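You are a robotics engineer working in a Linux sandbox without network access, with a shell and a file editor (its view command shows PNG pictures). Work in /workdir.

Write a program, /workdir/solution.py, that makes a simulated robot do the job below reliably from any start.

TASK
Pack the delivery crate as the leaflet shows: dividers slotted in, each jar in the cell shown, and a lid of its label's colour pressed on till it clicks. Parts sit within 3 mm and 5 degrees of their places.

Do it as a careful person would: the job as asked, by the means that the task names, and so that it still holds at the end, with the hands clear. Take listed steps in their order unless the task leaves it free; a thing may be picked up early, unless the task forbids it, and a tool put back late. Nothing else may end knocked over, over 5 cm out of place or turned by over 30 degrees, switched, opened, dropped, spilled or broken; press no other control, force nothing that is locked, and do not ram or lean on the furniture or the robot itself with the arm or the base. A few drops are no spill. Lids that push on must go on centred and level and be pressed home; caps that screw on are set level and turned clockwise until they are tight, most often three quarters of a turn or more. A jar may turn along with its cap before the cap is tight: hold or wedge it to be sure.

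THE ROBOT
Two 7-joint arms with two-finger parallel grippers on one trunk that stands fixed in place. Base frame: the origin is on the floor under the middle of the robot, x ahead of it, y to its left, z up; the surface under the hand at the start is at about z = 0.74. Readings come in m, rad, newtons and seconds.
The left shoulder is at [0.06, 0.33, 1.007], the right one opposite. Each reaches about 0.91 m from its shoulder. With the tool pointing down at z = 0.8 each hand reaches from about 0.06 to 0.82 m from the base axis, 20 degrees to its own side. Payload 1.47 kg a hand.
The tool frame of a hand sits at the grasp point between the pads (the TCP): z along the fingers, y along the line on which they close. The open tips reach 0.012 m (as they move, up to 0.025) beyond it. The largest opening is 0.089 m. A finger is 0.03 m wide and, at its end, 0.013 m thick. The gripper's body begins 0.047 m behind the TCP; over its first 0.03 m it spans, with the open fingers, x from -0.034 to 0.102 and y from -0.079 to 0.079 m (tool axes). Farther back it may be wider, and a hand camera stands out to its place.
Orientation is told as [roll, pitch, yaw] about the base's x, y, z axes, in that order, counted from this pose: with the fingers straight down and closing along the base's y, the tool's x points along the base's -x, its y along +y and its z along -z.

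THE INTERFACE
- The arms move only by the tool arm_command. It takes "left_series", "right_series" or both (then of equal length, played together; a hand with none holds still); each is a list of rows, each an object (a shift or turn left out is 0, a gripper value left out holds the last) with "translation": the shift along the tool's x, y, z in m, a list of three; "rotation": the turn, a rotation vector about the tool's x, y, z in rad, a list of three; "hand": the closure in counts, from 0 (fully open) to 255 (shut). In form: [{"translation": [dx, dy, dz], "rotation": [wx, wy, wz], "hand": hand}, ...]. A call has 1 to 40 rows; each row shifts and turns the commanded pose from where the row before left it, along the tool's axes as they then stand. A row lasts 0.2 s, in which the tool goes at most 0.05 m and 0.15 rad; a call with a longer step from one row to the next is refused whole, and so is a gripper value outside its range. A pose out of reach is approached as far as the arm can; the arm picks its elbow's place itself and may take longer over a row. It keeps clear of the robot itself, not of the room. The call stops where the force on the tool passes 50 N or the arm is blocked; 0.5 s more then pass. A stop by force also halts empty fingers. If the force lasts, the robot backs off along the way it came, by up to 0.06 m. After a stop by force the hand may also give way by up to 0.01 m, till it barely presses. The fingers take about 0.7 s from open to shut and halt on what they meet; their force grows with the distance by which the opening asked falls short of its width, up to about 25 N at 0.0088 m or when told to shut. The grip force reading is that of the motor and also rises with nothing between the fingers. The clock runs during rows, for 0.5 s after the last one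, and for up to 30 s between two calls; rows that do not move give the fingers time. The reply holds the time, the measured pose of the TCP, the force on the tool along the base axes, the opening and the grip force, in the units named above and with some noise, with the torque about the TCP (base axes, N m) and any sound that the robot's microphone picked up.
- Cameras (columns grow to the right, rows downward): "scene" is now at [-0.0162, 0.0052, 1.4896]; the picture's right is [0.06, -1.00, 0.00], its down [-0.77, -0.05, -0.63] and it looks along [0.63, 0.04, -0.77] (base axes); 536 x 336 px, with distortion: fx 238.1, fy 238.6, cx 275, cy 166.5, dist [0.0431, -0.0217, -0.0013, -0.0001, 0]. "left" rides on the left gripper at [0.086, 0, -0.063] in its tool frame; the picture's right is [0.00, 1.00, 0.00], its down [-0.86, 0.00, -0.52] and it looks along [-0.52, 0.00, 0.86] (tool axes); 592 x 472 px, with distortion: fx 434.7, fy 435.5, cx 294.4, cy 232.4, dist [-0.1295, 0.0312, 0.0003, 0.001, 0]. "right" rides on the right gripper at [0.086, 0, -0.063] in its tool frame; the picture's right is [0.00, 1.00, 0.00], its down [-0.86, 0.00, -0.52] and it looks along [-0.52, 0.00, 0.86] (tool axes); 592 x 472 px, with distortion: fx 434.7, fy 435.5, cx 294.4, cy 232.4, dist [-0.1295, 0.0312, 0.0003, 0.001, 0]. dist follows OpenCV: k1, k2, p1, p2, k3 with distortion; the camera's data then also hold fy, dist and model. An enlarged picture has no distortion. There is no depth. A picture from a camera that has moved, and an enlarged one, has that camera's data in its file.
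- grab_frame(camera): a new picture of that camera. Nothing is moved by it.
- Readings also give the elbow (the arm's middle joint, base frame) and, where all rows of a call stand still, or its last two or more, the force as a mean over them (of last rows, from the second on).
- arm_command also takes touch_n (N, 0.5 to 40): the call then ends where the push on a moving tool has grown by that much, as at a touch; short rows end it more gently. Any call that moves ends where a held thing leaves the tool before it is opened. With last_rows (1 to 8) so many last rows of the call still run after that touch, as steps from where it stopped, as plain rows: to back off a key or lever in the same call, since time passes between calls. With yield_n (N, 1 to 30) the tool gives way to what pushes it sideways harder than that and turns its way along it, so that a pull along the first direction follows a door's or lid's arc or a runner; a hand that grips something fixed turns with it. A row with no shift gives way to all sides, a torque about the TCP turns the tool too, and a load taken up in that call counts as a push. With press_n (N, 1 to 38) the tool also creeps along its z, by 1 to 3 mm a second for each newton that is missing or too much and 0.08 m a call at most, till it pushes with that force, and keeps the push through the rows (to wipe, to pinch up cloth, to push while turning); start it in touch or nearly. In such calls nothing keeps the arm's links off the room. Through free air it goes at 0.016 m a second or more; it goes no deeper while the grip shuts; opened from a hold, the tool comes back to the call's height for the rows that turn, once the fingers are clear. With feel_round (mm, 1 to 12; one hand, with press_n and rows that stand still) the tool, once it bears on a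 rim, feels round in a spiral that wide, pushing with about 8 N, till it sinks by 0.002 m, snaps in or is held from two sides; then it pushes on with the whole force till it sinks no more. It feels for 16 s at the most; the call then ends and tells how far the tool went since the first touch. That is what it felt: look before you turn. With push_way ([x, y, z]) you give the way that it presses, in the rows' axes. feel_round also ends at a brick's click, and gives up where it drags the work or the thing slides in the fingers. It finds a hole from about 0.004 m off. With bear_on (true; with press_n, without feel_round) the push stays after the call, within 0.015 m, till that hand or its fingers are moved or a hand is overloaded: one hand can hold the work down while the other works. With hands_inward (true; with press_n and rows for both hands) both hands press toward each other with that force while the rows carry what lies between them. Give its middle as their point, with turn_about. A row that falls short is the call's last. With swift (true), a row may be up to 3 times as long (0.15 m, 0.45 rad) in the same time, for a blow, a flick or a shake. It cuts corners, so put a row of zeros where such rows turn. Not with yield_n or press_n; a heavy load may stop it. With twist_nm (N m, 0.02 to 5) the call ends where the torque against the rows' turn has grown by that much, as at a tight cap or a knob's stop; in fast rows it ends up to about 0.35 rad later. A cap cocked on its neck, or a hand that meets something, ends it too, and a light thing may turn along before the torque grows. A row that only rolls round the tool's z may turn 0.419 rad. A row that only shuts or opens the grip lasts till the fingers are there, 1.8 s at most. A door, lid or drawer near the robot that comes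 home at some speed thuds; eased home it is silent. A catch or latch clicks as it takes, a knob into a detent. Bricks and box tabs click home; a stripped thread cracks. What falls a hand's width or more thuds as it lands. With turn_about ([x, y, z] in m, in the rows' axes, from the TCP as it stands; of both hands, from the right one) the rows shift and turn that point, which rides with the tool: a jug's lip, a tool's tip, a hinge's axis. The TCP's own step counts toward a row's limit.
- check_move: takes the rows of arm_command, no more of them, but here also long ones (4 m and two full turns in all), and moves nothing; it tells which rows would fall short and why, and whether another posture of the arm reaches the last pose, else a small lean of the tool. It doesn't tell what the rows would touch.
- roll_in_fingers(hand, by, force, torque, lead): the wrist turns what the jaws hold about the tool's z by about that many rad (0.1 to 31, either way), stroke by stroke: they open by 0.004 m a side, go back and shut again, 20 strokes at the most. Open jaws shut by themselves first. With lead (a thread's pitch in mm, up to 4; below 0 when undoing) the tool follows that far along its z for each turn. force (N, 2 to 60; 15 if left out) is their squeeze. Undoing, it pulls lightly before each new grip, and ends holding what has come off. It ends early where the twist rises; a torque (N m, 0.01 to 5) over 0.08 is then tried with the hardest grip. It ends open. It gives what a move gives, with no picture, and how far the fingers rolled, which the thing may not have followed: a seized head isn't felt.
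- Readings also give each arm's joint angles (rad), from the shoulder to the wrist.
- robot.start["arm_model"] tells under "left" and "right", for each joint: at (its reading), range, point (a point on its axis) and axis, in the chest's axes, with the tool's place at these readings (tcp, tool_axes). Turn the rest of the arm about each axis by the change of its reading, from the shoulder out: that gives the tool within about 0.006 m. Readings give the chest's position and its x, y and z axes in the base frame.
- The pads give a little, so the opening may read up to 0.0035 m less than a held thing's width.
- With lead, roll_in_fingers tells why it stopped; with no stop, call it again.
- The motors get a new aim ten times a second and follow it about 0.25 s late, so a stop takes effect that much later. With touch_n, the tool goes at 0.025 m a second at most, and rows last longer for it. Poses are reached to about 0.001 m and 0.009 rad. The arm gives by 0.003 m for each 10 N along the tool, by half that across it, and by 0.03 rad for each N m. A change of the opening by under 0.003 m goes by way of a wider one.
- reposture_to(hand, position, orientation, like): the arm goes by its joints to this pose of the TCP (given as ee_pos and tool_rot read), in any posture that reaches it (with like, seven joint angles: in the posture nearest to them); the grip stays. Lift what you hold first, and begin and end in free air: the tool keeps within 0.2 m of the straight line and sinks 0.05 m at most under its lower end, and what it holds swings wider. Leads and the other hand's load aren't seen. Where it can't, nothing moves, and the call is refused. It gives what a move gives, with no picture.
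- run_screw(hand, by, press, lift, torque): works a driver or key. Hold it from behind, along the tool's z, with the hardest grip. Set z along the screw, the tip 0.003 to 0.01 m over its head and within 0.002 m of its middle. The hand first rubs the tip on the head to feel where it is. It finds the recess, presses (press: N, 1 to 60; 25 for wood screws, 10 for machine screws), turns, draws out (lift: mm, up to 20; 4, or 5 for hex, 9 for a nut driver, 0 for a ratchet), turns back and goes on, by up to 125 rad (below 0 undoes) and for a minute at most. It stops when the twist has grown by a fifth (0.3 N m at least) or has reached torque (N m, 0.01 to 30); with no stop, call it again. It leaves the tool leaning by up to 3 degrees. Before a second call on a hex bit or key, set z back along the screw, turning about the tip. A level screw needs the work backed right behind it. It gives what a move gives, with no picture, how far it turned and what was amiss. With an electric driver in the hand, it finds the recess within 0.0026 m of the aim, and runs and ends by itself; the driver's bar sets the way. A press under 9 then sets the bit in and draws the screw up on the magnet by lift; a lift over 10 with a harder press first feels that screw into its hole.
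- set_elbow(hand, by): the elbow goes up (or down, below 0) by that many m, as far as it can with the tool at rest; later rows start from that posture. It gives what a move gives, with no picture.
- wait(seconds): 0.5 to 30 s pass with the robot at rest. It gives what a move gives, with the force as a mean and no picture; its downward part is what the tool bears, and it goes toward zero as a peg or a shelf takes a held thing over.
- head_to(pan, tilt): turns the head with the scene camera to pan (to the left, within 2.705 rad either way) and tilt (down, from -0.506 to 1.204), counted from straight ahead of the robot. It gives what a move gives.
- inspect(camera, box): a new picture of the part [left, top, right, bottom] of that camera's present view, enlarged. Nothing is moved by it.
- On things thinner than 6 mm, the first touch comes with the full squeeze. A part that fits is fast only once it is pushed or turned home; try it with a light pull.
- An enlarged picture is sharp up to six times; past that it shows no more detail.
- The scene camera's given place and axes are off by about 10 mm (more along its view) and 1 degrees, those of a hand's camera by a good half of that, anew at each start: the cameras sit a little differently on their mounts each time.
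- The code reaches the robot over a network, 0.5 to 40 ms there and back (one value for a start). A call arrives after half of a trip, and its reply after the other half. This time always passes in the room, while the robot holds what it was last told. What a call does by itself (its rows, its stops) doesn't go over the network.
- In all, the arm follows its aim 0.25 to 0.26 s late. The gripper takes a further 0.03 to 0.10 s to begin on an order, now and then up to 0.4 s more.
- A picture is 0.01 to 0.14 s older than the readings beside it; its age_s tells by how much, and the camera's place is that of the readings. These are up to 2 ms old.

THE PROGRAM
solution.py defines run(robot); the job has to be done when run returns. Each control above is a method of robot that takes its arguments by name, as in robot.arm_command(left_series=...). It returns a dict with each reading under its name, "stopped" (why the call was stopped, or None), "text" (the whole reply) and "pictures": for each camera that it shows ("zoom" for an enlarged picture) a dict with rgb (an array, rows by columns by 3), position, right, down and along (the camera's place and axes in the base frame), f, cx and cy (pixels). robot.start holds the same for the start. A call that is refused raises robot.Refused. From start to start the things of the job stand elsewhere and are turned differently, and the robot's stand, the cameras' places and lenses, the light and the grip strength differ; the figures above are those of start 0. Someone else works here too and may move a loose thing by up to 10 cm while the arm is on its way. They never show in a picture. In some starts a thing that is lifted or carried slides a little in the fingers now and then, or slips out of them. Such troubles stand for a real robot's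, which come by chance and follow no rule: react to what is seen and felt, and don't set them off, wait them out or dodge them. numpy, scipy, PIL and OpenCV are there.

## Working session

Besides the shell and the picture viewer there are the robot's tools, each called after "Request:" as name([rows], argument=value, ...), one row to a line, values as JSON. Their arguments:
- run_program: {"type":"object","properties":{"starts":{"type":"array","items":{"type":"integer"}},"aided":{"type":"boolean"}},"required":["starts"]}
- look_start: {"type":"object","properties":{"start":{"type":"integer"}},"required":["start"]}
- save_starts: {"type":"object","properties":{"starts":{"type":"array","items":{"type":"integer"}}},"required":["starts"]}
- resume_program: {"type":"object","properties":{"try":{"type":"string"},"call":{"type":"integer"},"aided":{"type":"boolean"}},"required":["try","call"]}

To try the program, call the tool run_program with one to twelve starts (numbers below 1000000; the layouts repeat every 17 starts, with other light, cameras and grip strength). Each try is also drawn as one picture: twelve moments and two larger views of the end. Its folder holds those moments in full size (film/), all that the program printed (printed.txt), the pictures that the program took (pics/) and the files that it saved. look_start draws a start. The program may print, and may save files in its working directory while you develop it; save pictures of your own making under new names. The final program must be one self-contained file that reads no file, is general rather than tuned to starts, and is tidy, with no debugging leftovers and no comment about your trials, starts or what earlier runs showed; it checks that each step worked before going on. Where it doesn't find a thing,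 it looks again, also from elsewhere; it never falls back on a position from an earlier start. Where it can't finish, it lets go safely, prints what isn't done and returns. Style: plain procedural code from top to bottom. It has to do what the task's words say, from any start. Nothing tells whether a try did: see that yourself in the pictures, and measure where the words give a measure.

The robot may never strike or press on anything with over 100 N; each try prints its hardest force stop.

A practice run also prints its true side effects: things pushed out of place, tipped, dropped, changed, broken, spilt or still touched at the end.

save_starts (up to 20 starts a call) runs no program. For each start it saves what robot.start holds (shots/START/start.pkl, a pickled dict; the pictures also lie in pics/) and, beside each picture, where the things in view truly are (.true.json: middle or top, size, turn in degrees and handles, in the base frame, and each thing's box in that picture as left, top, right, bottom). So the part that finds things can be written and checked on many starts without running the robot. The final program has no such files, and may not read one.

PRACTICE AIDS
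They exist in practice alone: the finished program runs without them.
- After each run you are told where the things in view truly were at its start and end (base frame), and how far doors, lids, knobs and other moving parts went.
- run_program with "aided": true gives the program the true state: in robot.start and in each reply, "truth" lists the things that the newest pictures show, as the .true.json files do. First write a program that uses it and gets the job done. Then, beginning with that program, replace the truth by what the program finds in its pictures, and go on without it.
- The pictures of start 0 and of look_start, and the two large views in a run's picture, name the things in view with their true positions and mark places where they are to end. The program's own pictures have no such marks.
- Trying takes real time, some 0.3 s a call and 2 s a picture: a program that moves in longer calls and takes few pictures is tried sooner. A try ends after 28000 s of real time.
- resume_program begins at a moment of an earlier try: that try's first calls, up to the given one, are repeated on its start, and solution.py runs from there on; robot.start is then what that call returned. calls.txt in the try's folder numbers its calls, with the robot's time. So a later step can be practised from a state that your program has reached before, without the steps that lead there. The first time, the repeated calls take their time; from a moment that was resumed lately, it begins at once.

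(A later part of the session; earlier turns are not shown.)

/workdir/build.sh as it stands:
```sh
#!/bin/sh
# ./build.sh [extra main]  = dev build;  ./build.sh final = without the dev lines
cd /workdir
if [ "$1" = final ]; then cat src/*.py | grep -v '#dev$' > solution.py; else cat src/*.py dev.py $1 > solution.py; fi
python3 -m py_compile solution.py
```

```bash
cd /workdir; cat src/35_shapes.py src/40_find.py | grep -v '#dev$'
```

```text
# ---------------------------------------------------------------- the parts' shapes

def crate_boxes(pose, shrink=0.0):
    """The four walls with their liners."""
    a, b, boxes = CRATE_L / 2 - shrink, CRATE_W / 2 - shrink, []
    deep, top = WALL + LINER - 2 * shrink, (LINER_H - shrink if shrink else CRATE_H)
    for s in (-1, 1):
        boxes += [box(pose, (-a, s * b, 0), (a, s * (b - deep), top)), box(pose, (s * a, -b, 0), (s * (a - deep), b, top))]
    return boxes


def crate_shape(eye):
    """The rim's outer edge, the liners' inner edge and the sides of the slots."""
    bevel = 0.00025
    a, b, rim = CRATE_L / 2 - bevel, CRATE_W / 2 - bevel, CRATE_H - bevel
    c, d = CRATE_L / 2 - WALL - LINER + bevel, CRATE_W / 2 - WALL - LINER + bevel
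    top, gap, low = LINER_H - bevel, SLOT / 2 + bevel, CRATE_FLOOR + 0.006
    edges = []
    for s in (-1, 1):
        edges += [line((-a, s * b, rim), (a, s * b, rim), (0, -s, 0)), line((s * a, -b, rim), (s * a, b, rim), (-s, 0, 0), 0.003)]
        edges += [line((k * PITCH + gap, s * d, top), ((k + 1) * PITCH - gap, s * d, top), (0, s, 0)) for k in range(-2, 2)]
        for t in (-1, 1):
            edges.append(line((s * c, t * gap, top), (s * c, t * d, top), (s, 0, 0), 0.003))
            if s * eye[0] < c - 0.03:
                edges.append(line((s * c, t * gap, low), (s * c, t * gap, top), (0, t, 0), 0.003))
            if s * eye[1] < d - 0.03:
                edges += [line((k * PITCH + t * gap, s * d, low), (k * PITCH + t * gap, s * d, top), (t, 0, 0), 0.003)
                          for k in (-1, 0, 1)]
    edges = np.vstack(edges)
    return edges[~hidden(edges[:, :3], eye, crate_boxes(np.eye(4), 0.0006))]


def tray_shape(eye):
    """The straight parts of the rim's outer edge, but for those whose outer wall shows."""
    a, b, corner, edges = TRAY_L / 2, TRAY_W / 2, 0.02, []
    for s in (-1, 1):
        if s * eye[1] < b + 0.2 * eye[2]:
            edges.append(line((-a, s * b, TRAY_H), (a, s * b, TRAY_H), (0, -s, 0), trim=corner))
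        if s * eye[0] < a + 0.2 * eye[2]:
            edges.append(line((s * a, -b, TRAY_H), (s * a, b, TRAY_H), (-s, 0, 0), trim=corner))
    return np.vstack(edges)


def rack_boxes(pose):
    """The rack's plate and its two rails, from the pose of the long divider in it."""
    near, far = -0.015, 3 * RACK_PITCH + 0.015
    rails = [box(pose, (s * RAIL_ASIDE - 0.005, near, 0), (s * RAIL_ASIDE + 0.005, far, RAIL_H)) for s in (-1, 1)]
    return rails + [box(pose, (-0.075, near, -RACK_FLOOR), (0.075, far, 0))]


def divider_pieces(length):
    """A divider as rectangles (x from, x to, z from, z to): the long one is notched from above, a short one from below."""
    notches, (low, high) = ((-PITCH, 0, PITCH), (0, HIGH - NOTCH)) if length == LONG else ((0,), (NOTCH, HIGH))
    cuts = [-length / 2] + [x + s * SLOT / 2 for x in notches for s in (-1, 1)] + [length / 2]
    return [(a, b, low, high) if k % 2 else (a, b, 0, HIGH) for k, (a, b) in enumerate(zip(cuts, cuts[1:]))]


def divider_boxes(length, pose, shrink=0.0):
    return [box(pose, (a + shrink, -THICK / 2 + shrink, low + shrink), (b - shrink, THICK / 2 - shrink, high - shrink))
            for a, b, low, high in divider_pieces(length)]


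def divider_shape(length):
    pieces, bevel = divider_pieces(length), 0.0001
    side, edges = THICK / 2 - bevel, []
    for k, (a, b, low, high) in enumerate(pieces):
        for s in (-1, 1):
            edges += [line((a, s * side, z), (b, s * side, z), (0, -s, way), 0.003)
                      for z, way in ((low + bevel, 1), (high - bevel, -1))]
        if k % 2 == 0:
            for x, way, near in ((a + bevel, 1, k - 1), (b - bevel, -1, k + 1)):
                bottom, top = (0, HIGH) if near in (-1, len(pieces)) else (HIGH - NOTCH, HIGH) if length == LONG else (0, NOTCH)
                edges += [line((x, s * side, bottom), (x, s * side, top), (way, -s, 0), 0.002) for s in (-1, 1)]
                edges += [line((x, -side, z), (x, side, z), (way, 0, up), 0.0011)
                          for z, up in ((bevel, 1), (HIGH - bevel, -1)) if bottom <= z <= top]
    edges, solid = np.vstack(edges), divider_boxes(length, np.eye(4), 0.0003)
    return lambda eye: edges[~hidden(edges[:, :3], eye, solid)]


def arc(radius, z, start, stop, inward_r, inward_z, count):
    angles = np.linspace(start, stop, count)
    out = np.stack([np.cos(angles), np.sin(angles), 0 * angles], 1)
    return np.c_[radius * out + z * UP, np.cross(UP, out), inward_r * out + inward_z * UP]


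def flanks(radius, low, high, facing, half):
    return [line(radius * heading(facing + s * half) + low * UP, radius * heading(facing + s * half) + high * UP,
                 -heading(facing + s * half), 0.002) for s in (-1, 1)]


def lid_shape(eye):
    """The outline of a lid, from whichever side; its upper edge is rounded off."""
    facing, half = np.arctan2(eye[1], eye[0]), np.arccos(min(1, LID_R / max(np.hypot(eye[0], eye[1]), 1e-6)))
    bevel, way = 0.0004, 1 if eye[2] > LID_H / 2 else -1
    near, far = [(LID_R - bevel, LID_H - bevel), (LID_R, 0)][::way]
    edges = [arc(*near, facing + half, facing + 2 * np.pi - half, -1, -way, int(70 - 22 * half))]
    if half > 0.3:
        edges += [arc(*far, facing - half, facing + half, -1, way, int(22 * half))]
    return np.vstack(edges + (flanks(LID_R, 0.001, LID_H - 0.001, facing, half) if half > 1.0 else []))


def band_shape(eye):
    """The upper and lower edge of a jar's label."""
    facing, half = np.arctan2(eye[1], eye[0]), np.arccos(min(0.9, JAR_R / max(np.hypot(eye[0], eye[1]), 1e-6)))
    return np.vstack([arc(JAR_R, z, facing - 0.85 * half, facing + 0.85 * half, 0, way, 40) for z, way in ((BAND_LOW, 1), (BAND_HIGH, -1))])


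def jar_shape(eye):
    """The edges of a jar's pale glass: at its label and on both sides of its rim."""
    label = band_shape(eye) * [1, 1, 1, 1, 1, 1, -1, -1, -1]
    return np.vstack([label] + [arc(RIM_R + s * 0.0011, RIM_Z, 0, 2 * np.pi, -s, 0, 48) for s in (-1, 1)])


def foot_shape(eye):
    """The outline of a jar's foot, which is wider than its neck."""
    facing, half = np.arctan2(eye[1], eye[0]), np.arccos(min(1, JAR_R / max(np.hypot(eye[0], eye[1]), 1e-6)))
    middle = facing if eye[2] > 0 else facing + np.pi
    return np.vstack(flanks(JAR_R, 0.002, 0.016, facing, half) + [arc(JAR_R, 0.0005, middle - 1.2, middle + 1.2, -1, 1, 30)])


def hollow_shape(_):
    """The inner edge of a lid's skirt, which shows when the lid lies upside down."""
    return arc(LID_R - 0.0035, 0, 0, 2 * np.pi, 1, 0, 48)


def round_boxes(radius, high, pose):
    """A jar or lid as boxes that together come close to its round outline."""
    return [box(pose @ flat(0, 0, 0, k * np.pi / 4), (-radius, -0.414 * radius, 0), (radius, 0.414 * radius, high))
            for k in range(4)]


def leaflet_boxes(pose):
    return [box(pose, (-LEAFLET_W / 2, -0.006, 0), (LEAFLET_W / 2, 0, LEAFLET_H))]


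# For the round parts: the shape of what is coloured on them, the height of its middle, and the least score of a find.
ROUND = {"lid": {"shape": lid_shape, "seen": LID_H / 2, "least": 0.7},
         "jar": {"shape": band_shape, "seen": (BAND_LOW + BAND_HIGH) / 2, "least": 0.45}}


# ---------------------------------------------------------------- finding things

def best_overlays(image, grid, yaws, pattern, z):
    """A few distinct level poses at which a pattern, a function of a thing's own x and y, agrees best with an image of a grid."""
    cell = grid[0, 1, 0] - grid[0, 0, 0]
    u, v = np.meshgrid(*[np.arange(-85, 86) * cell] * 2)
    found, kept = [], []
    for yaw in yaws * DEG:
        kernel = pattern(u * np.cos(yaw) + v * np.sin(yaw), v * np.cos(yaw) - u * np.sin(yaw)).astype(np.float32)
        score = cv2.filter2D(image, -1, kernel, borderType=cv2.BORDER_CONSTANT)
        row, column = np.unravel_index(score.argmax(), score.shape)
        found.append((score.max(), flat(*grid[row, column, :2], z, yaw)))
    for _, pose in sorted(found, key=lambda entry: -entry[0]):
        if all(apart(pose, other) > 0.012 or abs(wrap(yaw_of(pose) - yaw_of(other), np.pi)) > 7 * DEG for other in kept):
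            kept.append(pose)
    return kept[:4]


def best_fitting(view, name, shape, guesses, far, spread, gap):
    """Of the fits near some guessed poses, the one with the greatest share of edges, and that share."""
    tries = []
    for guess in guesses:
        pose = best_match([view], name, shape, guess, around(guess, far, 0.0015, np.arange(-3, 3.1, 1) * DEG), gap=gap)
        pose, shares = refit([view], name, shape, pose, spread, reaches=(2.5 * gap, 2, 1.5))
        tries.append((pose, shares[0]))
    return max(tries, key=lambda one: one[1])


def find_crate(view):
    """The crate's pose up to half a turn, from its bright rim, and the share of its edges that fit."""
    def rim(x, y):
        return np.abs(np.minimum(CRATE_L / 2 - np.abs(x), CRATE_W / 2 - np.abs(y)) - 0.0035) < 0.0035

    best = (None, -1)
    # To a camera that is not yet set right the table may seem higher or lower than it is.
    for z in TABLE + np.array([0, -0.02, 0.02, -0.04, 0.04]):
        grid = level_grid((0.2, -0.5), (0.95, 0.5), 0.002, z + CRATE_H)
        pixels = project(view, grid)
        warm = sample(view["rgb"][..., 0] - view["rgb"][..., 2], pixels).clip(0)
        ridge = np.tanh(4 * (warm / (cv2.GaussianBlur(warm, (0, 0), 4) + 0.3 * warm.mean()) - 0.8)) * in_picture(view, pixels)
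        guesses = best_overlays(ridge - cv2.GaussianBlur(ridge, (0, 0), 5), grid, np.arange(-180, 0, 2), rim, z)
        best = max(best, best_fitting(view, "wood", crate_shape, guesses, 0.009, [0.01, 0.01, 0.01, 0.02, 0.02, 0.03], 1.5), key=lambda one: one[1])
        if best[1] > 0.85:
            break
    pose, share = best
    sight = pose[:3, 3] - eye_of(view)[:3, 3]
    return flat(*(pose[:3, 3] + sight * (TABLE - pose[2, 3]) / sight[2]), yaw_of(pose)), share


def find_tray(view, hand):
    """The pose of the pale tray on a hand's side, and the share of its edges that fit."""
    def border(x, y):
        depth = np.minimum(TRAY_L / 2 - np.abs(x), TRAY_W / 2 - np.abs(y))
        return np.sign(depth) * (np.abs(depth) < 0.015)

    grid = level_grid((0.2, min(0, SIDE[hand] * 0.7)), (0.95, max(0, SIDE[hand] * 0.7)), 0.003, TABLE + TRAY_H)
    pixels = project(view, grid)
    red, _, blue = np.moveaxis(sample(view["rgb"], pixels), -1, 0)
    pale = np.tanh(blue / np.percentile(blue, 80)) * np.clip(blue / (red + 0.01), 0, 0.7) * in_picture(view, pixels)
    guesses = best_overlays(pale, grid, np.arange(-30, 31, 1.5), border, TABLE)
    return best_fitting(view, "glass", tray_shape, guesses[:2], 0.016, ON_TABLE, 1.5)


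def match_crate(view, crate, far):
    """The crate's pose as one uncalibrated view shows it, no farther off than given, and the share of its edges that fit."""
    sight, best = unit(view["pose"][:3, 3] - crate[:3, 3]), (crate, 0)
    for nearer in sorted(np.arange(-2 * far / 3, 2 * far / 3 + 0.003, 0.006) * (2.2 if view["camera"] == "scene" else 1), key=abs):
        pose = shifted(crate, nearer * sight)
        pose = best_match([view], "wood", crate_shape, pose, around(pose, far, 0.003, np.arange(-3, 3.1, 1.5) * DEG), gap=2.5)
        pose = best_match([view], "wood", crate_shape, pose, around(pose, 0.008, 0.001, (-0.7 * DEG, 0, 0.7 * DEG)), gap=1.2)
        pose, shares = refit([view], "wood", crate_shape, pose, [0.005, 0.005, 0.005, 0.012, 0.012, 0.02], reaches=(4, 3, 2, 1.5))
        best = max(best, (pose, shares[0]), key=lambda one: one[1])
        if best[1] > 0.94:
            break
    return best


def calibrate(views, crate, far):
    """Fits the crate's pose and the cameras' mounting errors together; returns the pose and each view's share."""
    cameras = sorted({view["camera"] for view in views})
    spread = [0.02, 0.02, 0.00005, 0.05]
    for camera in cameras:
        spread += [0.008, 0.008, 0.02] + [0.012] * 3 if camera == "scene" else [0.005, 0.005, 0.01] + [0.008] * 3

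    def placed(view):
        at = 4 + 6 * cameras.index(view["camera"])
        return lambda x: (shifted(crate, x[:3]) @ flat(0, 0, 0, x[3]), eye_of(view, x[at:at + 6]))

    # Each view is first matched by itself; the common start is what agrees best with them all.
    marks = np.array([(x * CRATE_L / 2, y * CRATE_W / 2, CRATE_H) for x in (-1, 0, 1) for y in (-1, 1)])
    goals = []
    for view in views:
        pose, share = match_crate(view, crate, far)
        if share > 0.75:
            goals.append((view, project(view, apply(pose, marks))))

    def misses(x):
        parts = [(project(view, apply(placed(view)(x)[0], marks), placed(view)(x)[1]) - goal).ravel() for view, goal in goals]
        return np.concatenate(parts + [0.5 * x / spread])

    start = optimize.least_squares(misses, np.zeros(len(spread)), x_scale=spread, loss="soft_l1").x
    x, shares = fit([(view, "wood", crate_shape, placed(view), ()) for view in views], spread, (3, 2, 1.5), start)
    for k, camera in enumerate(cameras):
        known["mount"][camera] = x[4 + 6 * k:10 + 6 * k]
    return placed(views[0])(x)[0], shares


def balance_colours(views, crate):
    """Notes the gains that take each camera's colour cast out, from how the crate's floor looks in it."""
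    floor = apply(crate, level_grid((-0.1, -0.03), (0.1, 0.03), 0.005, CRATE_FLOOR).reshape(-1, 3))
    for camera, wood in WOOD.items():
        pixels = [(view, project(view, floor)) for view in views if view["camera"] == camera]
        colours = np.vstack([sample(view["rgb"], spots[in_picture(view, spots)]) for view, spots in pixels]) + 1e-4
        known["balance"][camera] = wood / np.median(colours / colours[:, 1:2], 0)


def dots_on_front(views, crate):
    """How red the two dots are on the crate's side at -y, in the view that shows them best."""
    spots = apply(crate, [(s * 0.086 + x, -CRATE_W / 2, 0.019) for s in (-1, 1) for x in (-0.004, 0, 0.004)])
    best = 0.0
    for view in views:
        pixels, eye = project(view, spots), eye_of(view)[:3, 3]
        seen = in_picture(view, pixels) & ~hidden(spots, eye, hands_in(view))
        if seen.any() and unit(eye - crate[:3, 3] + CRATE_W / 2 * crate[:3, 1]) @ crate[:3, 1] < -0.1:
            best = max(best, sample(channel(view, "red"), pixels[seen]).mean())
    return best


def rack_places(rack):
    """The dividers' kinds and poses in the rack, from the long one's pose."""
    return [("short divider" if k else "long divider", rack @ frame((0, k * RACK_PITCH, 0))) for k in range(4)]


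def rack_shape(eye):
    places, edges = rack_places(np.eye(4)), []
    for kind, pose in places:
        part = KINDS[kind]["shape"](eye - pose[:3, 3])
        part[:, :3] += pose[:3, 3]
        others = [one for other, at in places if at is not pose for one in KINDS[other]["boxes"](at)]
        edges.append(part[(part[:, 2] > 0.016) & ~hidden(part[:, :3], eye, others)])
    return np.vstack(edges)


def find_rack(view):
    """The long divider's pose in the full rack and the share of the dividers' edges that fit."""
    def outline(x, y):
        depth = np.maximum(np.minimum(LONG / 2 - np.abs(x), np.minimum(y + 0.02, 0.012 - y)),
                           np.minimum(SHORT / 2 - np.abs(x), np.minimum(y, 3 * RACK_PITCH + 0.012 - y)))
        return (depth > 0) - 0.7 * ((depth <= 0) & (depth > -0.012))

    grid = level_grid((0.3, -0.5), (1.0, 0.5), 0.003, TABLE + RACK_FLOOR + HIGH - 0.01)
    pixels = project(view, grid)
    board = sample(channel(view, "board"), pixels) * in_picture(view, pixels)
    guesses = best_overlays(board, grid, np.arange(-135, -44, 3), outline, TABLE + RACK_FLOOR)
    return best_fitting(view, "any", rack_shape, guesses, 0.012, [0.005, 0.005, 0.001, 0.003, 0.003, 0.02], 1.0)


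def round_scores(view, kind, places, blockers):
    """How well the outline of a standing jar or lid shows at each place, by colour."""
    eye = eye_of(view)
    middles = places + UP * ROUND[kind]["seen"]
    way = eye[:3, 3] - middles
    seen = in_picture(view, project(view, middles), 12)
    seen[seen] = ~hidden(middles[seen], eye[:3, 3], hands_in(view) + list(blockers))
    if kind == "jar":
        seen &= np.hypot(way[:, 0], way[:, 1]) > 0.25 * way[:, 2] + JAR_R
    edges = ROUND[kind]["shape"](np.array([0.15, 0, 0.2]))[::3]
    pairs = np.stack([edges[:, :3] + side * 0.0035 * edges[:, 6:9] for side in (1, -1)])
    facing = unit(way[seen] * (1, 1, 0))[:, None, None]
    pixels = project(view, places[seen, None, None] + pairs[..., :1] * facing + pairs[..., 1:2] * np.cross(UP, facing) + pairs[..., 2:] * UP)
    scores = np.zeros((len(COLOURS), len(places)))
    for row, colour in zip(scores, COLOURS):
        inside, outside = np.moveaxis(sample(channel(view, colour), pixels), 1, 0)
        clear = np.tanh(np.minimum(inside - outside, 3 * inside - 0.06) / (0.04 + 0.5 * inside.clip(0)))
        # A label's lettering does not count against it.
        row[seen] = np.sort(clear.clip(0 if kind == "jar" else -1), 1)[:, :int(0.7 * len(edges))].mean(1)
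    return scores


def find_round(views, kind, z, blockers):
    """The jars or lids that the views show standing at a level, as (colour, pose), clearest first."""
    grid = level_grid((0.33, -0.7), (1.03, 0.7), 0.003, z)
    maps = np.max([round_scores(view, kind, grid.reshape(-1, 3), blockers) for view in views], 0).reshape(-1, *grid.shape[:2])
    found = []
    for colour, row, column in np.argwhere((maps == ndimage.maximum_filter(maps, (1, 9, 9))) & (maps > ROUND[kind]["least"])):
        found.append((maps[colour, row, column], COLOURS[colour], frame(grid[row, column])))
    kept = []
    for _, colour, pose in sorted(found, key=lambda entry: -entry[0]):
        if all(apart(pose, other) > 0.045 for _, other in kept):
            kept.append((colour, pose))
    return kept


def find_plan(view):
    """The colours of the leaflet's eight discs, back row first and from the left, and the leaflet's pose; or None."""
    discs = []
    for colour, level in zip(COLOURS, (0.25, 0.21, 0.11, 0.11)):
        mask = cv2.morphologyEx((channel(view, colour) > level).astype(np.uint8), cv2.MORPH_OPEN, np.ones((3, 3)))
        _, _, stats, middles = cv2.connectedComponentsWithStats(mask)
        discs += [(area, colour, middle) for (_, _, wide, high, area), middle in zip(stats[1:], middles[1:])
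                  if area > 30 and 0.6 < area / (wide * high) < 0.92 and 0.6 < wide / high < 1.7]
    discs = sorted(discs, key=lambda disc: -disc[0])[:24]
    middles, areas = np.array([disc[2] for disc in discs]), np.array([disc[0] for disc in discs])
    lattice = np.array([(column, row) for row in range(2) for column in range(4)], float)
    for a, b, c in itertools.permutations(range(len(discs)), 3):
        along, down = (middles[b] - middles[a]) / 3, middles[c] - middles[a]
        pitch = np.linalg.norm(along)
        if along[0] < 0.8 * pitch or down[1] < 0.5 * pitch or np.linalg.norm(down) > 1.3 * pitch:
            continue
        gaps = np.linalg.norm((middles[a] + lattice @ [along, down])[:, None] - middles, axis=2)
        chosen = gaps.argmin(1)
        if gaps.min(1).max() < 0.2 * pitch and areas[chosen].min() > max(0.6 * areas[chosen].max(), 0.25 * pitch ** 2):
            return [discs[k][1] for k in chosen], leaflet_at(view, middles[chosen])
    return None


def leaflet_at(view, discs):
    """The leaflet's pose, with z up its leaning sheet, from the pixels of its plan's discs."""
    rows = [on_level(view, pixels, TABLE + 0.002 + (PLAN_UP + up * PLAN_PITCH) * np.cos(LEAFLET_LEAN))
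            for pixels, up in ((discs[:4], 0.5), (discs[4:], -0.5))]
    along = sum(row[3] - row[0] for row in rows)
    axes = rot(UP * np.arctan2(along[1], along[0])) @ rot((-LEAFLET_LEAN, 0, 0))
    return frame(np.mean(rows, (0, 1)), axes) @ frame((-PLAN_ASIDE, 0, -PLAN_UP))
```

```bash
cd /workdir; ./build.sh
```

```text
(no output)
```

Request:
run_program(starts=[1020,1023,1026,1028,1030,1032,1034,1035,1029,1025,1021,1024])

```text
start 1020: the program ran to its end; ended at 1506 s after 755 calls; force stops 0; side effects: none; picture: runs/027_start1020/film.png
truly, at the start (base frame, m): delivery crate middle [0.499, -0.06, 0.759], turned -90.0 degrees; long divider middle [0.646, -0.05, 0.767], turned -90.0 degrees; short divider middle [0.682, -0.05, 0.767], turned -90.0 degrees; short divider middle [0.718, -0.05, 0.767], turned -90.0 degrees; short divider middle [0.754, -0.05, 0.767], turned -90.0 degrees; yellow label jar middle [0.735, 0.366, 0.783], turned 79.0 degrees; red label jar middle [0.486, 0.28, 0.783], turned 96.0 degrees; green label jar middle [0.714, 0.077, 0.779], turned -83.0 degrees; blue label jar middle [0.674, 0.47, 0.779], turned -47.0 degrees; green label jar middle [0.61, 0.278, 0.783], turned 160.0 degrees; yellow label jar middle [0.7, 0.265, 0.783], turned -65.0 degrees; blue label jar middle [0.71, 0.186, 0.783], turned -95.0 degrees; red label jar middle [0.455, 0.449, 0.779], turned 95.0 degrees; yellow jar lid middle [0.471, -0.337, 0.751], turned -179.0 degrees; red jar lid middle [0.702, -0.188, 0.747], turned 75.0 degrees; green jar lid middle [0.626, -0.301, 0.751], turned -6.0 degrees
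truly, at the end (base frame, m): delivery crate middle [0.499, -0.06, 0.759], turned -90.0 degrees; long divider middle [0.499, -0.06, 0.769], turned -90.0 degrees; short divider middle [0.499, 0.01, 0.769], turned 180.0 degrees; short divider middle [0.499, -0.06, 0.769], turned 180.0 degrees; short divider middle [0.498, -0.13, 0.769], turned 180.0 degrees; yellow label jar middle [0.465, -0.025, 0.787], turned 79.0 degrees; red label jar middle [0.464, -0.165, 0.787], turned 95.0 degrees; green label jar middle [0.464, 0.046, 0.787], turned -172.0 degrees; blue label jar middle [0.534, -0.165, 0.787], turned -48.0 degrees; green label jar middle [0.534, -0.094, 0.787], turned 137.0 degrees; yellow label jar middle [0.533, 0.045, 0.787], turned -65.0 degrees; blue label jar middle [0.465, -0.095, 0.787], turned 174.0 degrees; red label jar middle [0.534, -0.025, 0.787], turned 95.0 degrees; yellow jar lid middle [0.465, -0.025, 0.822], turned -142.0 degrees; red jar lid middle [0.534, -0.025, 0.822], turned 67.0 degrees; green jar lid middle [0.534, -0.094, 0.822], turned -5.0 degrees
The crate is packed.

start 1023: the program ran to its end; ended at 1388 s after 712 calls; force stops 0; side effects: none; picture: runs/027_start1023/film.png
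truly, at the start (base frame, m): delivery crate middle [0.505, 0.039, 0.759], turned -88.0 degrees; long divider middle [0.646, 0.05, 0.767], turned -90.0 degrees; short divider middle [0.682, 0.05, 0.767], turned -90.0 degrees; short divider middle [0.718, 0.05, 0.767], turned -90.0 degrees; short divider middle [0.754, 0.05, 0.767], turned -90.0 degrees; yellow label jar middle [0.6, 0.365, 0.783], turned -115.0 degrees; red label jar middle [0.46, 0.562, 0.779], turned 63.0 degrees; green label jar middle [0.759, 0.197, 0.779], turned 177.0 degrees; blue label jar middle [0.505, 0.269, 0.783], turned 125.0 degrees; green label jar middle [0.644, 0.453, 0.783], turned 8.0 degrees; yellow label jar middle [0.722, 0.281, 0.783], turned 21.0 degrees; blue label jar middle [0.6, 0.281, 0.783], turned -115.0 degrees; red label jar middle [0.569, 0.465, 0.783], turned -173.0 degrees; yellow jar lid middle [0.627, -0.493, 0.747], turned 52.0 degrees; red jar lid middle [0.76, -0.08, 0.747], turned -81.0 degrees; green jar lid middle [0.689, -0.366, 0.751], turned 18.0 degrees
truly, at the end (base frame, m): delivery crate middle [0.505, 0.039, 0.759], turned -88.0 degrees; long divider middle [0.505, 0.039, 0.769], turned -88.0 degrees; short divider middle [0.502, 0.11, 0.769], turned 2.0 degrees; short divider middle [0.505, 0.039, 0.769], turned 2.0 degrees; short divider middle [0.507, -0.03, 0.769], turned 2.0 degrees; yellow label jar middle [0.535, 0.147, 0.787], turned -113.0 degrees; red label jar middle [0.539, 0.077, 0.787], turned 65.0 degrees; green label jar middle [0.465, 0.143, 0.787], turned 179.0 degrees; blue label jar middle [0.543, -0.064, 0.787], turned 157.0 degrees; green label jar middle [0.542, 0.007, 0.787], turned 11.0 degrees; yellow label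 jar middle [0.469, 0.074, 0.787], turned 23.0 degrees; blue label jar middle [0.471, 0.004, 0.787], turned -112.0 degrees; red label jar middle [0.475, -0.066, 0.787], turned -163.0 degrees; yellow jar lid middle [0.535, 0.147, 0.822], turned 47.0 degrees; red jar lid middle [0.475, -0.066, 0.822], turned -71.0 degrees; green jar lid middle [0.465, 0.143, 0.822], turned -25.0 degrees
The crate is packed.

start 1026: the program ran to its end; ended at 1736 s after 880 calls; force stops 0; side effects: none; picture: runs/027_start1026/film.png
truly, at the start (base frame, m): delivery crate middle [0.52, 0.05, 0.759], turned -90.0 degrees; long divider middle [0.643, 0.057, 0.767], turned -84.0 degrees; short divider middle [0.678, 0.061, 0.767], turned -84.0 degrees; short divider middle [0.714, 0.065, 0.767], turned -84.0 degrees; short divider middle [0.75, 0.07, 0.767], turned -84.0 degrees; yellow label jar middle [0.619, 0.61, 0.779], turned 1.0 degrees; red label jar middle [0.645, 0.285, 0.783], turned 178.0 degrees; green label jar middle [0.738, 0.318, 0.783], turned -34.0 degrees; blue label jar middle [0.738, 0.45, 0.783], turned 122.0 degrees; green label jar middle [0.61, 0.541, 0.779], turned -90.0 degrees; yellow label jar middle [0.505, 0.343, 0.783], turned -151.0 degrees; blue label jar middle [0.587, 0.442, 0.783], turned 92.0 degrees; red label jar middle [0.789, 0.191, 0.779], turned -87.0 degrees; yellow jar lid middle [0.62, -0.263, 0.751], turned 160.0 degrees; red jar lid middle [0.633, -0.157, 0.751], turned 111.0 degrees; green jar lid middle [0.5, -0.239, 0.751], turned 50.0 degrees
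truly, at the end (base frame, m): delivery crate middle [0.52, 0.05, 0.759], turned -90.0 degrees; long divider middle [0.519, 0.05, 0.769], turned -90.0 degrees; short divider middle [0.519, 0.119, 0.769], turned 0.0 degrees; short divider middle [0.52, 0.05, 0.769], turned 0.0 degrees; short divider middle [0.519, -0.02, 0.769], turned 0.0 degrees; yellow label jar middle [0.485, 0.086, 0.787], turned 1.0 degrees; red label jar middle [0.555, 0.085, 0.787], turned 178.0 degrees; green label jar middle [0.485, 0.156, 0.787], turned -34.0 degrees; blue label jar middle [0.485, 0.015, 0.787], turned 33.0 degrees; green label jar middle [0.554, 0.016, 0.787], turned -90.0 degrees; yellow label jar middle [0.554, 0.156, 0.787], turned -151.0 degrees; blue label jar middle [0.554, -0.057, 0.787], turned 93.0 degrees; red label jar middle [0.483, -0.055, 0.787], turned -63.0 degrees; yellow jar lid middle [0.554, 0.156, 0.822], turned 161.0 degrees; red jar lid middle [0.555, 0.085, 0.822], turned 112.0 degrees; green jar lid middle [0.554, 0.016, 0.822], turned 50.0 degrees
The crate is packed.

start 1028: the program ran to its end; ended at 1561 s after 795 calls; force stops 0; side effects: none; picture: runs/027_start1028/film.png
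truly, at the start (base frame, m): delivery crate middle [0.47, 0.0, 0.759], turned -90.0 degrees; long divider middle [0.593, 0.008, 0.767], turned -87.0 degrees; short divider middle [0.629, 0.01, 0.767], turned -87.0 degrees; short divider middle [0.665, 0.012, 0.767], turned -87.0 degrees; short divider middle [0.701, 0.014, 0.767], turned -87.0 degrees; yellow label jar middle [0.756, 0.161, 0.779], turned 174.0 degrees; red label jar middle [0.598, 0.541, 0.779], turned 146.0 degrees; green label jar middle [0.528, 0.31, 0.783], turned -77.0 degrees; blue label jar middle [0.66, 0.147, 0.779], turned -84.0 degrees; green label jar middle [0.452, 0.227, 0.783], turned -24.0 degrees; yellow label jar middle [0.682, 0.309, 0.783], turned 39.0 degrees; blue label jar middle [0.55, 0.231, 0.783], turned -115.0 degrees; red label jar middle [0.423, 0.343, 0.783], turned 72.0 degrees; yellow jar lid middle [0.606, -0.512, 0.747], turned -161.0 degrees; red jar lid middle [0.626, -0.222, 0.751], turned -10.0 degrees; green jar lid middle [0.555, -0.222, 0.751], turned -93.0 degrees
truly, at the end (base frame, m): delivery crate middle [0.47, 0.0, 0.759], turned -90.0 degrees; long divider middle [0.47, 0.001, 0.769], turned -90.0 degrees; short divider middle [0.47, 0.071, 0.769], turned 0.0 degrees; short divider middle [0.47, 0.001, 0.769], turned 0.0 degrees; short divider middle [0.471, -0.07, 0.769], turned 0.0 degrees; yellow label jar middle [0.435, 0.035, 0.787], turned -133.0 degrees; red label jar middle [0.434, -0.105, 0.787], turned 154.0 degrees; green label jar middle [0.436, 0.106, 0.787], turned 13.0 degrees; blue label jar middle [0.436, -0.034, 0.787], turned -173.0 degrees; green label jar middle [0.504, -0.035, 0.787], turned -25.0 degrees; yellow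 label jar middle [0.506, 0.106, 0.787], turned 39.0 degrees; blue label jar middle [0.505, -0.104, 0.787], turned -115.0 degrees; red label jar middle [0.504, 0.036, 0.787], turned 73.0 degrees; yellow jar lid middle [0.506, 0.106, 0.822], turned -161.0 degrees; red jar lid middle [0.434, -0.105, 0.822], turned -33.0 degrees; green jar lid middle [0.436, 0.106, 0.822], turned -93.0 degrees
The crate is packed.

start 1030: the program ran to its end; ended at 1592 s after 815 calls; force stops 0; side effects: none; picture: runs/027_start1030/film.png
truly, at the start (base frame, m): delivery crate middle [0.457, -0.103, 0.759], turned -97.0 degrees; long divider middle [0.596, -0.1, 0.767], turned -90.0 degrees; short divider middle [0.632, -0.1, 0.767], turned -90.0 degrees; short divider middle [0.668, -0.1, 0.767], turned -90.0 degrees; short divider middle [0.704, -0.1, 0.767], turned -90.0 degrees; yellow label jar middle [0.441, 0.217, 0.783], turned 111.0 degrees; red label jar middle [0.473, 0.296, 0.783], turned 170.0 degrees; green label jar middle [0.527, 0.211, 0.783], turned -78.0 degrees; blue label jar middle [0.626, 0.157, 0.783], turned 140.0 degrees; green label jar middle [0.556, 0.432, 0.779], turned -99.0 degrees; yellow label jar middle [0.668, 0.281, 0.783], turned -133.0 degrees; blue label jar middle [0.541, 0.11, 0.783], turned -60.0 degrees; red label jar middle [0.422, 0.409, 0.779], turned 28.0 degrees; yellow jar lid middle [0.485, -0.47, 0.751], turned 71.0 degrees; red jar lid middle [0.666, -0.342, 0.751], turned -90.0 degrees; green jar lid middle [0.568, -0.321, 0.751], turned 50.0 degrees
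truly, at the end (base frame, m): delivery crate middle [0.457, -0.102, 0.759], turned -97.0 degrees; long divider middle [0.457, -0.102, 0.769], turned -97.0 degrees; short divider middle [0.466, -0.033, 0.769], turned 173.0 degrees; short divider middle [0.458, -0.102, 0.769], turned 173.0 degrees; short divider middle [0.448, -0.171, 0.769], turned 173.0 degrees; yellow label jar middle [0.506, -0.002, 0.787], turned 96.0 degrees; red label jar middle [0.408, -0.201, 0.787], turned -175.0 degrees; green label jar middle [0.488, -0.141, 0.787], turned -86.0 degrees; blue label jar middle [0.419, -0.132, 0.787], turned 132.0 degrees; green label jar middle [0.436, 0.007, 0.787], turned -106.0 degrees; yellow label jar middle [0.427, -0.063, 0.787], turned 130.0 degrees; blue label jar middle [0.478, -0.21, 0.787], turned -96.0 degrees; red label jar middle [0.496, -0.071, 0.787], turned 25.0 degrees; yellow jar lid middle [0.506, -0.002, 0.822], turned 72.0 degrees; red jar lid middle [0.408, -0.201, 0.822], turned -114.0 degrees; green jar lid middle [0.488, -0.141, 0.822], turned 50.0 degrees
The crate is packed.

start 1032: the program ran to its end; ended at 2168 s after 1017 calls; force stops 0; side effects: none; picture: runs/027_start1032/film.png
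truly, at the start (base frame, m): delivery crate middle [0.513, -0.054, 0.759], turned -91.0 degrees; long divider middle [0.644, -0.045, 0.767], turned -88.0 degrees; short divider middle [0.68, -0.044, 0.767], turned -88.0 degrees; short divider middle [0.716, -0.042, 0.767], turned -88.0 degrees; short divider middle [0.752, -0.041, 0.767], turned -88.0 degrees; yellow label jar middle [0.73, 0.453, 0.779], turned -1.0 degrees; red label jar middle [0.5, 0.327, 0.783], turned 32.0 degrees; green label jar middle [0.66, 0.175, 0.783], turned -166.0 degrees; blue label jar middle [0.488, 0.466, 0.779], turned -143.0 degrees; green label jar middle [0.741, 0.349, 0.783], turned 104.0 degrees; yellow label jar middle [0.477, 0.176, 0.783], turned 140.0 degrees; blue label jar middle [0.824, 0.14, 0.779], turned -9.0 degrees; red label jar middle [0.602, 0.272, 0.783], turned 178.0 degrees; yellow jar lid middle [0.571, -0.369, 0.751], turned 8.0 degrees; red jar lid middle [0.799, -0.192, 0.747], turned 51.0 degrees; green jar lid middle [0.472, -0.456, 0.751], turned 5.0 degrees
truly, at the end (base frame, m): delivery crate middle [0.513, -0.054, 0.759], turned -91.0 degrees; long divider middle [0.514, -0.054, 0.769], turned -91.0 degrees; short divider middle [0.515, 0.017, 0.769], turned 179.0 degrees; short divider middle [0.514, -0.054, 0.769], turned 179.0 degrees; short divider middle [0.513, -0.123, 0.769], turned 179.0 degrees; yellow label jar middle [0.479, -0.017, 0.787], turned -2.0 degrees; red label jar middle [0.477, -0.158, 0.787], turned 30.0 degrees; green label jar middle [0.548, -0.088, 0.787], turned -170.0 degrees; blue label jar middle [0.546, -0.16, 0.787], turned -167.0 degrees; green label jar middle [0.48, 0.053, 0.787], turned 103.0 degrees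; yellow label jar middle [0.551, 0.051, 0.787], turned 144.0 degrees; blue label jar middle [0.478, -0.088, 0.787], turned -11.0 degrees; red label jar middle [0.549, -0.019, 0.787], turned 178.0 degrees; yellow jar lid middle [0.479, -0.017, 0.822], turned 6.0 degrees; red jar lid middle [0.477, -0.158, 0.822], turned -33.0 degrees; green jar lid middle [0.48, 0.053, 0.822], turned 2.0 degrees
The crate is packed.

start 1034: the program ran to its end; ended at 2002 s after 976 calls; force stops 0; side effects: none; picture: runs/027_start1034/film.png
truly, at the start (base frame, m): delivery crate middle [0.499, 0.017, 0.759], turned 89.0 degrees; long divider middle [0.638, 0.007, 0.767], turned -85.0 degrees; short divider middle [0.673, 0.01, 0.767], turned -85.0 degrees; short divider middle [0.709, 0.013, 0.767], turned -85.0 degrees; short divider middle [0.745, 0.016, 0.767], turned -85.0 degrees; yellow label jar middle [0.593, 0.347, 0.783], turned -163.0 degrees; red label jar middle [0.5, 0.399, 0.783], turned -90.0 degrees; green label jar middle [0.681, 0.209, 0.783], turned 163.0 degrees; blue label jar middle [0.737, 0.327, 0.783], turned 128.0 degrees; green label jar middle [0.596, 0.482, 0.779], turned 152.0 degrees; yellow label jar middle [0.76, 0.138, 0.779], turned -78.0 degrees; blue label jar middle [0.591, 0.218, 0.783], turned -64.0 degrees; red label jar middle [0.479, 0.28, 0.783], turned 66.0 degrees; yellow jar lid middle [0.5, -0.315, 0.751], turned -90.0 degrees; red jar lid middle [0.7, -0.231, 0.751], turned -90.0 degrees; green jar lid middle [0.646, -0.449, 0.752], turned 0.0 degrees
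truly, at the end (base frame, m): delivery crate middle [0.498, 0.018, 0.759], turned 89.0 degrees; long divider middle [0.498, 0.018, 0.769], turned -91.0 degrees; short divider middle [0.497, -0.052, 0.769], turned -1.0 degrees; short divider middle [0.499, 0.018, 0.769], turned -1.0 degrees; short divider middle [0.499, 0.088, 0.769], turned -1.0 degrees; yellow label jar middle [0.461, -0.087, 0.787], turned -145.0 degrees; red label jar middle [0.535, 0.123, 0.787], turned 178.0 degrees; green label jar middle [0.532, -0.087, 0.787], turned 162.0 degrees; blue label jar middle [0.534, 0.053, 0.787], turned 123.0 degrees; green label jar middle [0.463, 0.053, 0.787], turned 152.0 degrees; yellow label jar middle [0.533, -0.017, 0.787], turned -79.0 degrees; blue label jar middle [0.465, 0.124, 0.787], turned -64.0 degrees; red label jar middle [0.463, -0.016, 0.787], turned 57.0 degrees; yellow jar lid middle [0.461, -0.087, 0.822], turned -90.0 degrees; red jar lid middle [0.463, -0.016, 0.822], turned -99.0 degrees; green jar lid middle [0.463, 0.053, 0.822], turned 18.0 degrees
The crate is packed.

start 1035: the program ran to its end; ended at 1560 s after 779 calls; force stops 0; side effects: none; picture: runs/027_start1035/film.png
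truly, at the start (base frame, m): delivery crate middle [0.494, -0.056, 0.759], turned -89.0 degrees; long divider middle [0.646, -0.05, 0.767], turned -90.0 degrees; short divider middle [0.682, -0.05, 0.767], turned -90.0 degrees; short divider middle [0.718, -0.05, 0.767], turned -90.0 degrees; short divider middle [0.754, -0.05, 0.767], turned -90.0 degrees; yellow label jar middle [0.6, 0.265, 0.783], turned -115.0 degrees; red label jar middle [0.479, 0.346, 0.783], turned 26.0 degrees; green label jar middle [0.67, 0.347, 0.783], turned 76.0 degrees; blue label jar middle [0.714, 0.083, 0.779], turned 140.0 degrees; green label jar middle [0.571, 0.362, 0.783], turned -178.0 degrees; yellow label jar middle [0.583, 0.485, 0.779], turned -76.0 degrees; blue label jar middle [0.6, 0.181, 0.783], turned -115.0 degrees; red label jar middle [0.505, 0.237, 0.783], turned 41.0 degrees; yellow jar lid middle [0.473, -0.437, 0.751], turned 8.0 degrees; red jar lid middle [0.769, -0.19, 0.747], turned 128.0 degrees; green jar lid middle [0.588, -0.295, 0.751], turned 40.0 degrees
truly, at the end (base frame, m): delivery crate middle [0.494, -0.056, 0.759], turned -89.0 degrees; long divider middle [0.494, -0.056, 0.769], turned -89.0 degrees; short divider middle [0.492, 0.014, 0.769], turned -179.0 degrees; short divider middle [0.493, -0.056, 0.769], turned -179.0 degrees; short divider middle [0.495, -0.126, 0.769], turned -179.0 degrees; yellow label jar middle [0.458, -0.021, 0.787], turned 156.0 degrees; red label jar middle [0.528, -0.02, 0.787], turned 27.0 degrees; green label jar middle [0.457, 0.05, 0.787], turned 77.0 degrees; blue label jar middle [0.459, -0.092, 0.787], turned -129.0 degrees; green label jar middle [0.531, -0.09, 0.787], turned -177.0 degrees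; yellow label jar middle [0.528, 0.05, 0.787], turned -83.0 degrees; blue label jar middle [0.531, -0.16, 0.787], turned -115.0 degrees; red label jar middle [0.461, -0.16, 0.787], turned 42.0 degrees; yellow jar lid middle [0.458, -0.021, 0.822], turned 47.0 degrees; red jar lid middle [0.461, -0.16, 0.822], turned 136.0 degrees; green jar lid middle [0.531, -0.09, 0.822], turned 40.0 degrees
The crate is packed.

start 1029: the program ran to its end; ended at 1363 s after 675 calls; force stops 0; side effects: none; picture: runs/027_start1029/film.png
truly, at the start (base frame, m): delivery crate middle [0.518, -0.059, 0.759], turned -90.0 degrees; long divider middle [0.646, -0.05, 0.767], turned -90.0 degrees; short divider middle [0.682, -0.05, 0.767], turned -90.0 degrees; short divider middle [0.718, -0.05, 0.767], turned -90.0 degrees; short divider middle [0.754, -0.05, 0.767], turned -90.0 degrees; yellow label jar middle [0.686, 0.365, 0.783], turned -139.0 degrees; red label jar middle [0.5, 0.349, 0.783], turned -90.0 degrees; green label jar middle [0.506, 0.445, 0.779], turned -161.0 degrees; blue label jar middle [0.656, 0.278, 0.783], turned 24.0 degrees; green label jar middle [0.81, 0.206, 0.779], turned -3.0 degrees; yellow label jar middle [0.737, 0.083, 0.779], turned 134.0 degrees; blue label jar middle [0.614, 0.159, 0.783], turned -143.0 degrees; red label jar middle [0.576, 0.336, 0.783], turned 174.0 degrees; yellow jar lid middle [0.584, -0.463, 0.751], turned -17.0 degrees; red jar lid middle [0.813, -0.273, 0.747], turned 176.0 degrees; green jar lid middle [0.729, -0.199, 0.747], turned 150.0 degrees
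truly, at the end (base frame, m): delivery crate middle [0.518, -0.059, 0.759], turned -90.0 degrees; long divider middle [0.518, -0.059, 0.769], turned -90.0 degrees; short divider middle [0.517, 0.011, 0.769], turned -180.0 degrees; short divider middle [0.518, -0.059, 0.769], turned -180.0 degrees; short divider middle [0.518, -0.129, 0.769], turned 180.0 degrees; yellow label jar middle [0.554, 0.046, 0.787], turned -139.0 degrees; red label jar middle [0.553, -0.024, 0.787], turned -90.0 degrees; green label jar middle [0.554, -0.093, 0.787], turned -161.0 degrees; blue label jar middle [0.484, -0.094, 0.787], turned 24.0 degrees; green label jar middle [0.483, 0.046, 0.787], turned 49.0 degrees; yellow label jar middle [0.484, -0.024, 0.787], turned -144.0 degrees; blue label jar middle [0.554, -0.163, 0.787], turned -143.0 degrees; red label jar middle [0.484, -0.164, 0.787], turned -179.0 degrees; yellow jar lid middle [0.554, 0.046, 0.822], turned -24.0 degrees; red jar lid middle [0.484, -0.164, 0.822], turned 124.0 degrees; green jar lid middle [0.554, -0.093, 0.822], turned 150.0 degrees
The crate is packed.

start 1025: the program ran to its end; ended at 1277 s after 636 calls; force stops 0; side effects: none; picture: runs/027_start1025/film.png
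truly, at the start (base frame, m): delivery crate middle [0.467, 0.04, 0.759], turned -88.0 degrees; long divider middle [0.587, 0.051, 0.767], turned -87.0 degrees; short divider middle [0.623, 0.053, 0.767], turned -87.0 degrees; short divider middle [0.659, 0.055, 0.767], turned -87.0 degrees; short divider middle [0.695, 0.057, 0.767], turned -87.0 degrees; yellow label jar middle [0.82, 0.325, 0.779], turned -124.0 degrees; red label jar middle [0.521, 0.364, 0.783], turned -99.0 degrees; green label jar middle [0.77, 0.139, 0.779], turned 91.0 degrees; blue label jar middle [0.643, 0.347, 0.783], turned 88.0 degrees; green label jar middle [0.457, 0.462, 0.783], turned -66.0 degrees; yellow label jar middle [0.593, 0.451, 0.783], turned -176.0 degrees; blue label jar middle [0.55, 0.26, 0.783], turned 74.0 degrees; red label jar middle [0.685, 0.564, 0.779], turned -26.0 degrees; yellow jar lid middle [0.429, -0.191, 0.751], turned -67.0 degrees; red jar lid middle [0.759, -0.116, 0.747], turned -30.0 degrees; green jar lid middle [0.494, -0.453, 0.747], turned -137.0 degrees
truly, at the end (base frame, m): delivery crate middle [0.467, 0.04, 0.759], turned -88.0 degrees; long divider middle [0.467, 0.04, 0.769], turned -88.0 degrees; short divider middle [0.464, 0.11, 0.769], turned 2.0 degrees; short divider middle [0.467, 0.04, 0.769], turned 2.0 degrees; short divider middle [0.469, -0.03, 0.769], turned 2.0 degrees; yellow label jar middle [0.431, 0.074, 0.787], turned -77.0 degrees; red label jar middle [0.5, 0.078, 0.787], turned -97.0 degrees; green label jar middle [0.428, 0.145, 0.787], turned 160.0 degrees; blue label jar middle [0.433, 0.005, 0.787], turned 90.0 degrees; green label jar middle [0.504, 0.008, 0.787], turned -64.0 degrees; yellow label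 jar middle [0.498, 0.147, 0.787], turned -176.0 degrees; blue label jar middle [0.505, -0.063, 0.787], turned 106.0 degrees; red label jar middle [0.435, -0.065, 0.787], turned -16.0 degrees; yellow jar lid middle [0.498, 0.147, 0.822], turned -28.0 degrees; red jar lid middle [0.435, -0.065, 0.822], turned -28.0 degrees; green jar lid middle [0.428, 0.145, 0.822], turned -135.0 degrees
The crate is packed.

start 1021: the program ran to its end; ended at 1596 s after 784 calls; force stops 0; side effects: none; picture: runs/027_start1021/film.png
truly, at the start (base frame, m): delivery crate middle [0.52, -0.05, 0.759], turned -90.0 degrees; long divider middle [0.638, -0.045, 0.767], turned -93.0 degrees; short divider middle [0.674, -0.047, 0.767], turned -93.0 degrees; short divider middle [0.71, -0.049, 0.767], turned -93.0 degrees; short divider middle [0.746, -0.051, 0.767], turned -93.0 degrees; yellow label jar middle [0.737, 0.171, 0.783], turned 13.0 degrees; red label jar middle [0.48, 0.343, 0.783], turned -117.0 degrees; green label jar middle [0.812, 0.011, 0.779], turned -168.0 degrees; blue label jar middle [0.469, 0.185, 0.783], turned 88.0 degrees; green label jar middle [0.684, 0.277, 0.783], turned -101.0 degrees; yellow label jar middle [0.7, 0.368, 0.783], turned 126.0 degrees; blue label jar middle [0.51, 0.48, 0.779], turned 140.0 degrees; red label jar middle [0.685, 0.473, 0.779], turned -23.0 degrees; yellow jar lid middle [0.494, -0.432, 0.751], turned -85.0 degrees; red jar lid middle [0.747, -0.186, 0.747], turned 57.0 degrees; green jar lid middle [0.726, -0.4, 0.751], turned 27.0 degrees
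truly, at the end (base frame, m): delivery crate middle [0.52, -0.05, 0.759], turned -90.0 degrees; long divider middle [0.519, -0.051, 0.769], turned -90.0 degrees; short divider middle [0.52, 0.019, 0.769], turned -180.0 degrees; short divider middle [0.519, -0.051, 0.769], turned 180.0 degrees; short divider middle [0.52, -0.121, 0.769], turned 180.0 degrees; yellow label jar middle [0.484, -0.015, 0.787], turned 13.0 degrees; red label jar middle [0.554, -0.016, 0.787], turned -117.0 degrees; green label jar middle [0.485, 0.054, 0.787], turned 102.0 degrees; blue label jar middle [0.554, -0.155, 0.787], turned -48.0 degrees; green label jar middle [0.556, -0.086, 0.787], turned -102.0 degrees; yellow label jar middle [0.554, 0.055, 0.787], turned 124.0 degrees; blue label jar middle [0.485, -0.085, 0.787], turned 140.0 degrees; red label jar middle [0.485, -0.155, 0.787], turned -24.0 degrees; yellow jar lid middle [0.554, 0.055, 0.822], turned -81.0 degrees; red jar lid middle [0.485, -0.155, 0.822], turned 49.0 degrees; green jar lid middle [0.556, -0.086, 0.822], turned 56.0 degrees
The crate is packed.

start 1024: the program ran to its end; ended at 1927 s after 990 calls; force stops 0; side effects: none; picture: runs/027_start1024/film.png
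truly, at the start (base frame, m): delivery crate middle [0.52, -0.05, 0.759], turned -90.0 degrees; long divider middle [0.637, -0.04, 0.767], turned -89.0 degrees; short divider middle [0.673, -0.039, 0.767], turned -89.0 degrees; short divider middle [0.709, -0.038, 0.767], turned -89.0 degrees; short divider middle [0.745, -0.038, 0.767], turned -89.0 degrees; yellow label jar middle [0.715, 0.476, 0.779], turned 48.0 degrees; red label jar middle [0.493, 0.366, 0.783], turned 89.0 degrees; green label jar middle [0.716, 0.261, 0.783], turned -93.0 degrees; blue label jar middle [0.526, 0.16, 0.783], turned 148.0 degrees; green label jar middle [0.587, 0.31, 0.783], turned -162.0 degrees; yellow label jar middle [0.814, 0.094, 0.779], turned 74.0 degrees; blue label jar middle [0.611, 0.159, 0.783], turned -56.0 degrees; red label jar middle [0.5, 0.265, 0.783], turned -90.0 degrees; yellow jar lid middle [0.504, -0.352, 0.751], turned 143.0 degrees; red jar lid middle [0.761, -0.183, 0.747], turned 109.0 degrees; green jar lid middle [0.665, -0.274, 0.751], turned 40.0 degrees
truly, at the end (base frame, m): delivery crate middle [0.52, -0.05, 0.759], turned -90.0 degrees; long divider middle [0.519, -0.05, 0.769], turned -90.0 degrees; short divider middle [0.519, 0.021, 0.769], turned 0.0 degrees; short divider middle [0.519, -0.049, 0.769], turned -180.0 degrees; short divider middle [0.519, -0.119, 0.769], turned -180.0 degrees; yellow label jar middle [0.555, 0.056, 0.787], turned 52.0 degrees; red label jar middle [0.554, -0.014, 0.787], turned 90.0 degrees; green label jar middle [0.483, 0.056, 0.787], turned -92.0 degrees; blue label jar middle [0.555, -0.156, 0.787], turned 149.0 degrees; green label jar middle [0.555, -0.085, 0.787], turned -161.0 degrees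; yellow label jar middle [0.485, -0.016, 0.787], turned 76.0 degrees; blue label jar middle [0.486, -0.086, 0.787], turned -57.0 degrees; red label jar middle [0.485, -0.154, 0.787], turned -90.0 degrees; yellow jar lid middle [0.555, 0.056, 0.822], turned 158.0 degrees; red jar lid middle [0.485, -0.154, 0.822], turned 94.0 degrees; green jar lid middle [0.555, -0.085, 0.822], turned 39.0 degrees
The crate is packed.
```

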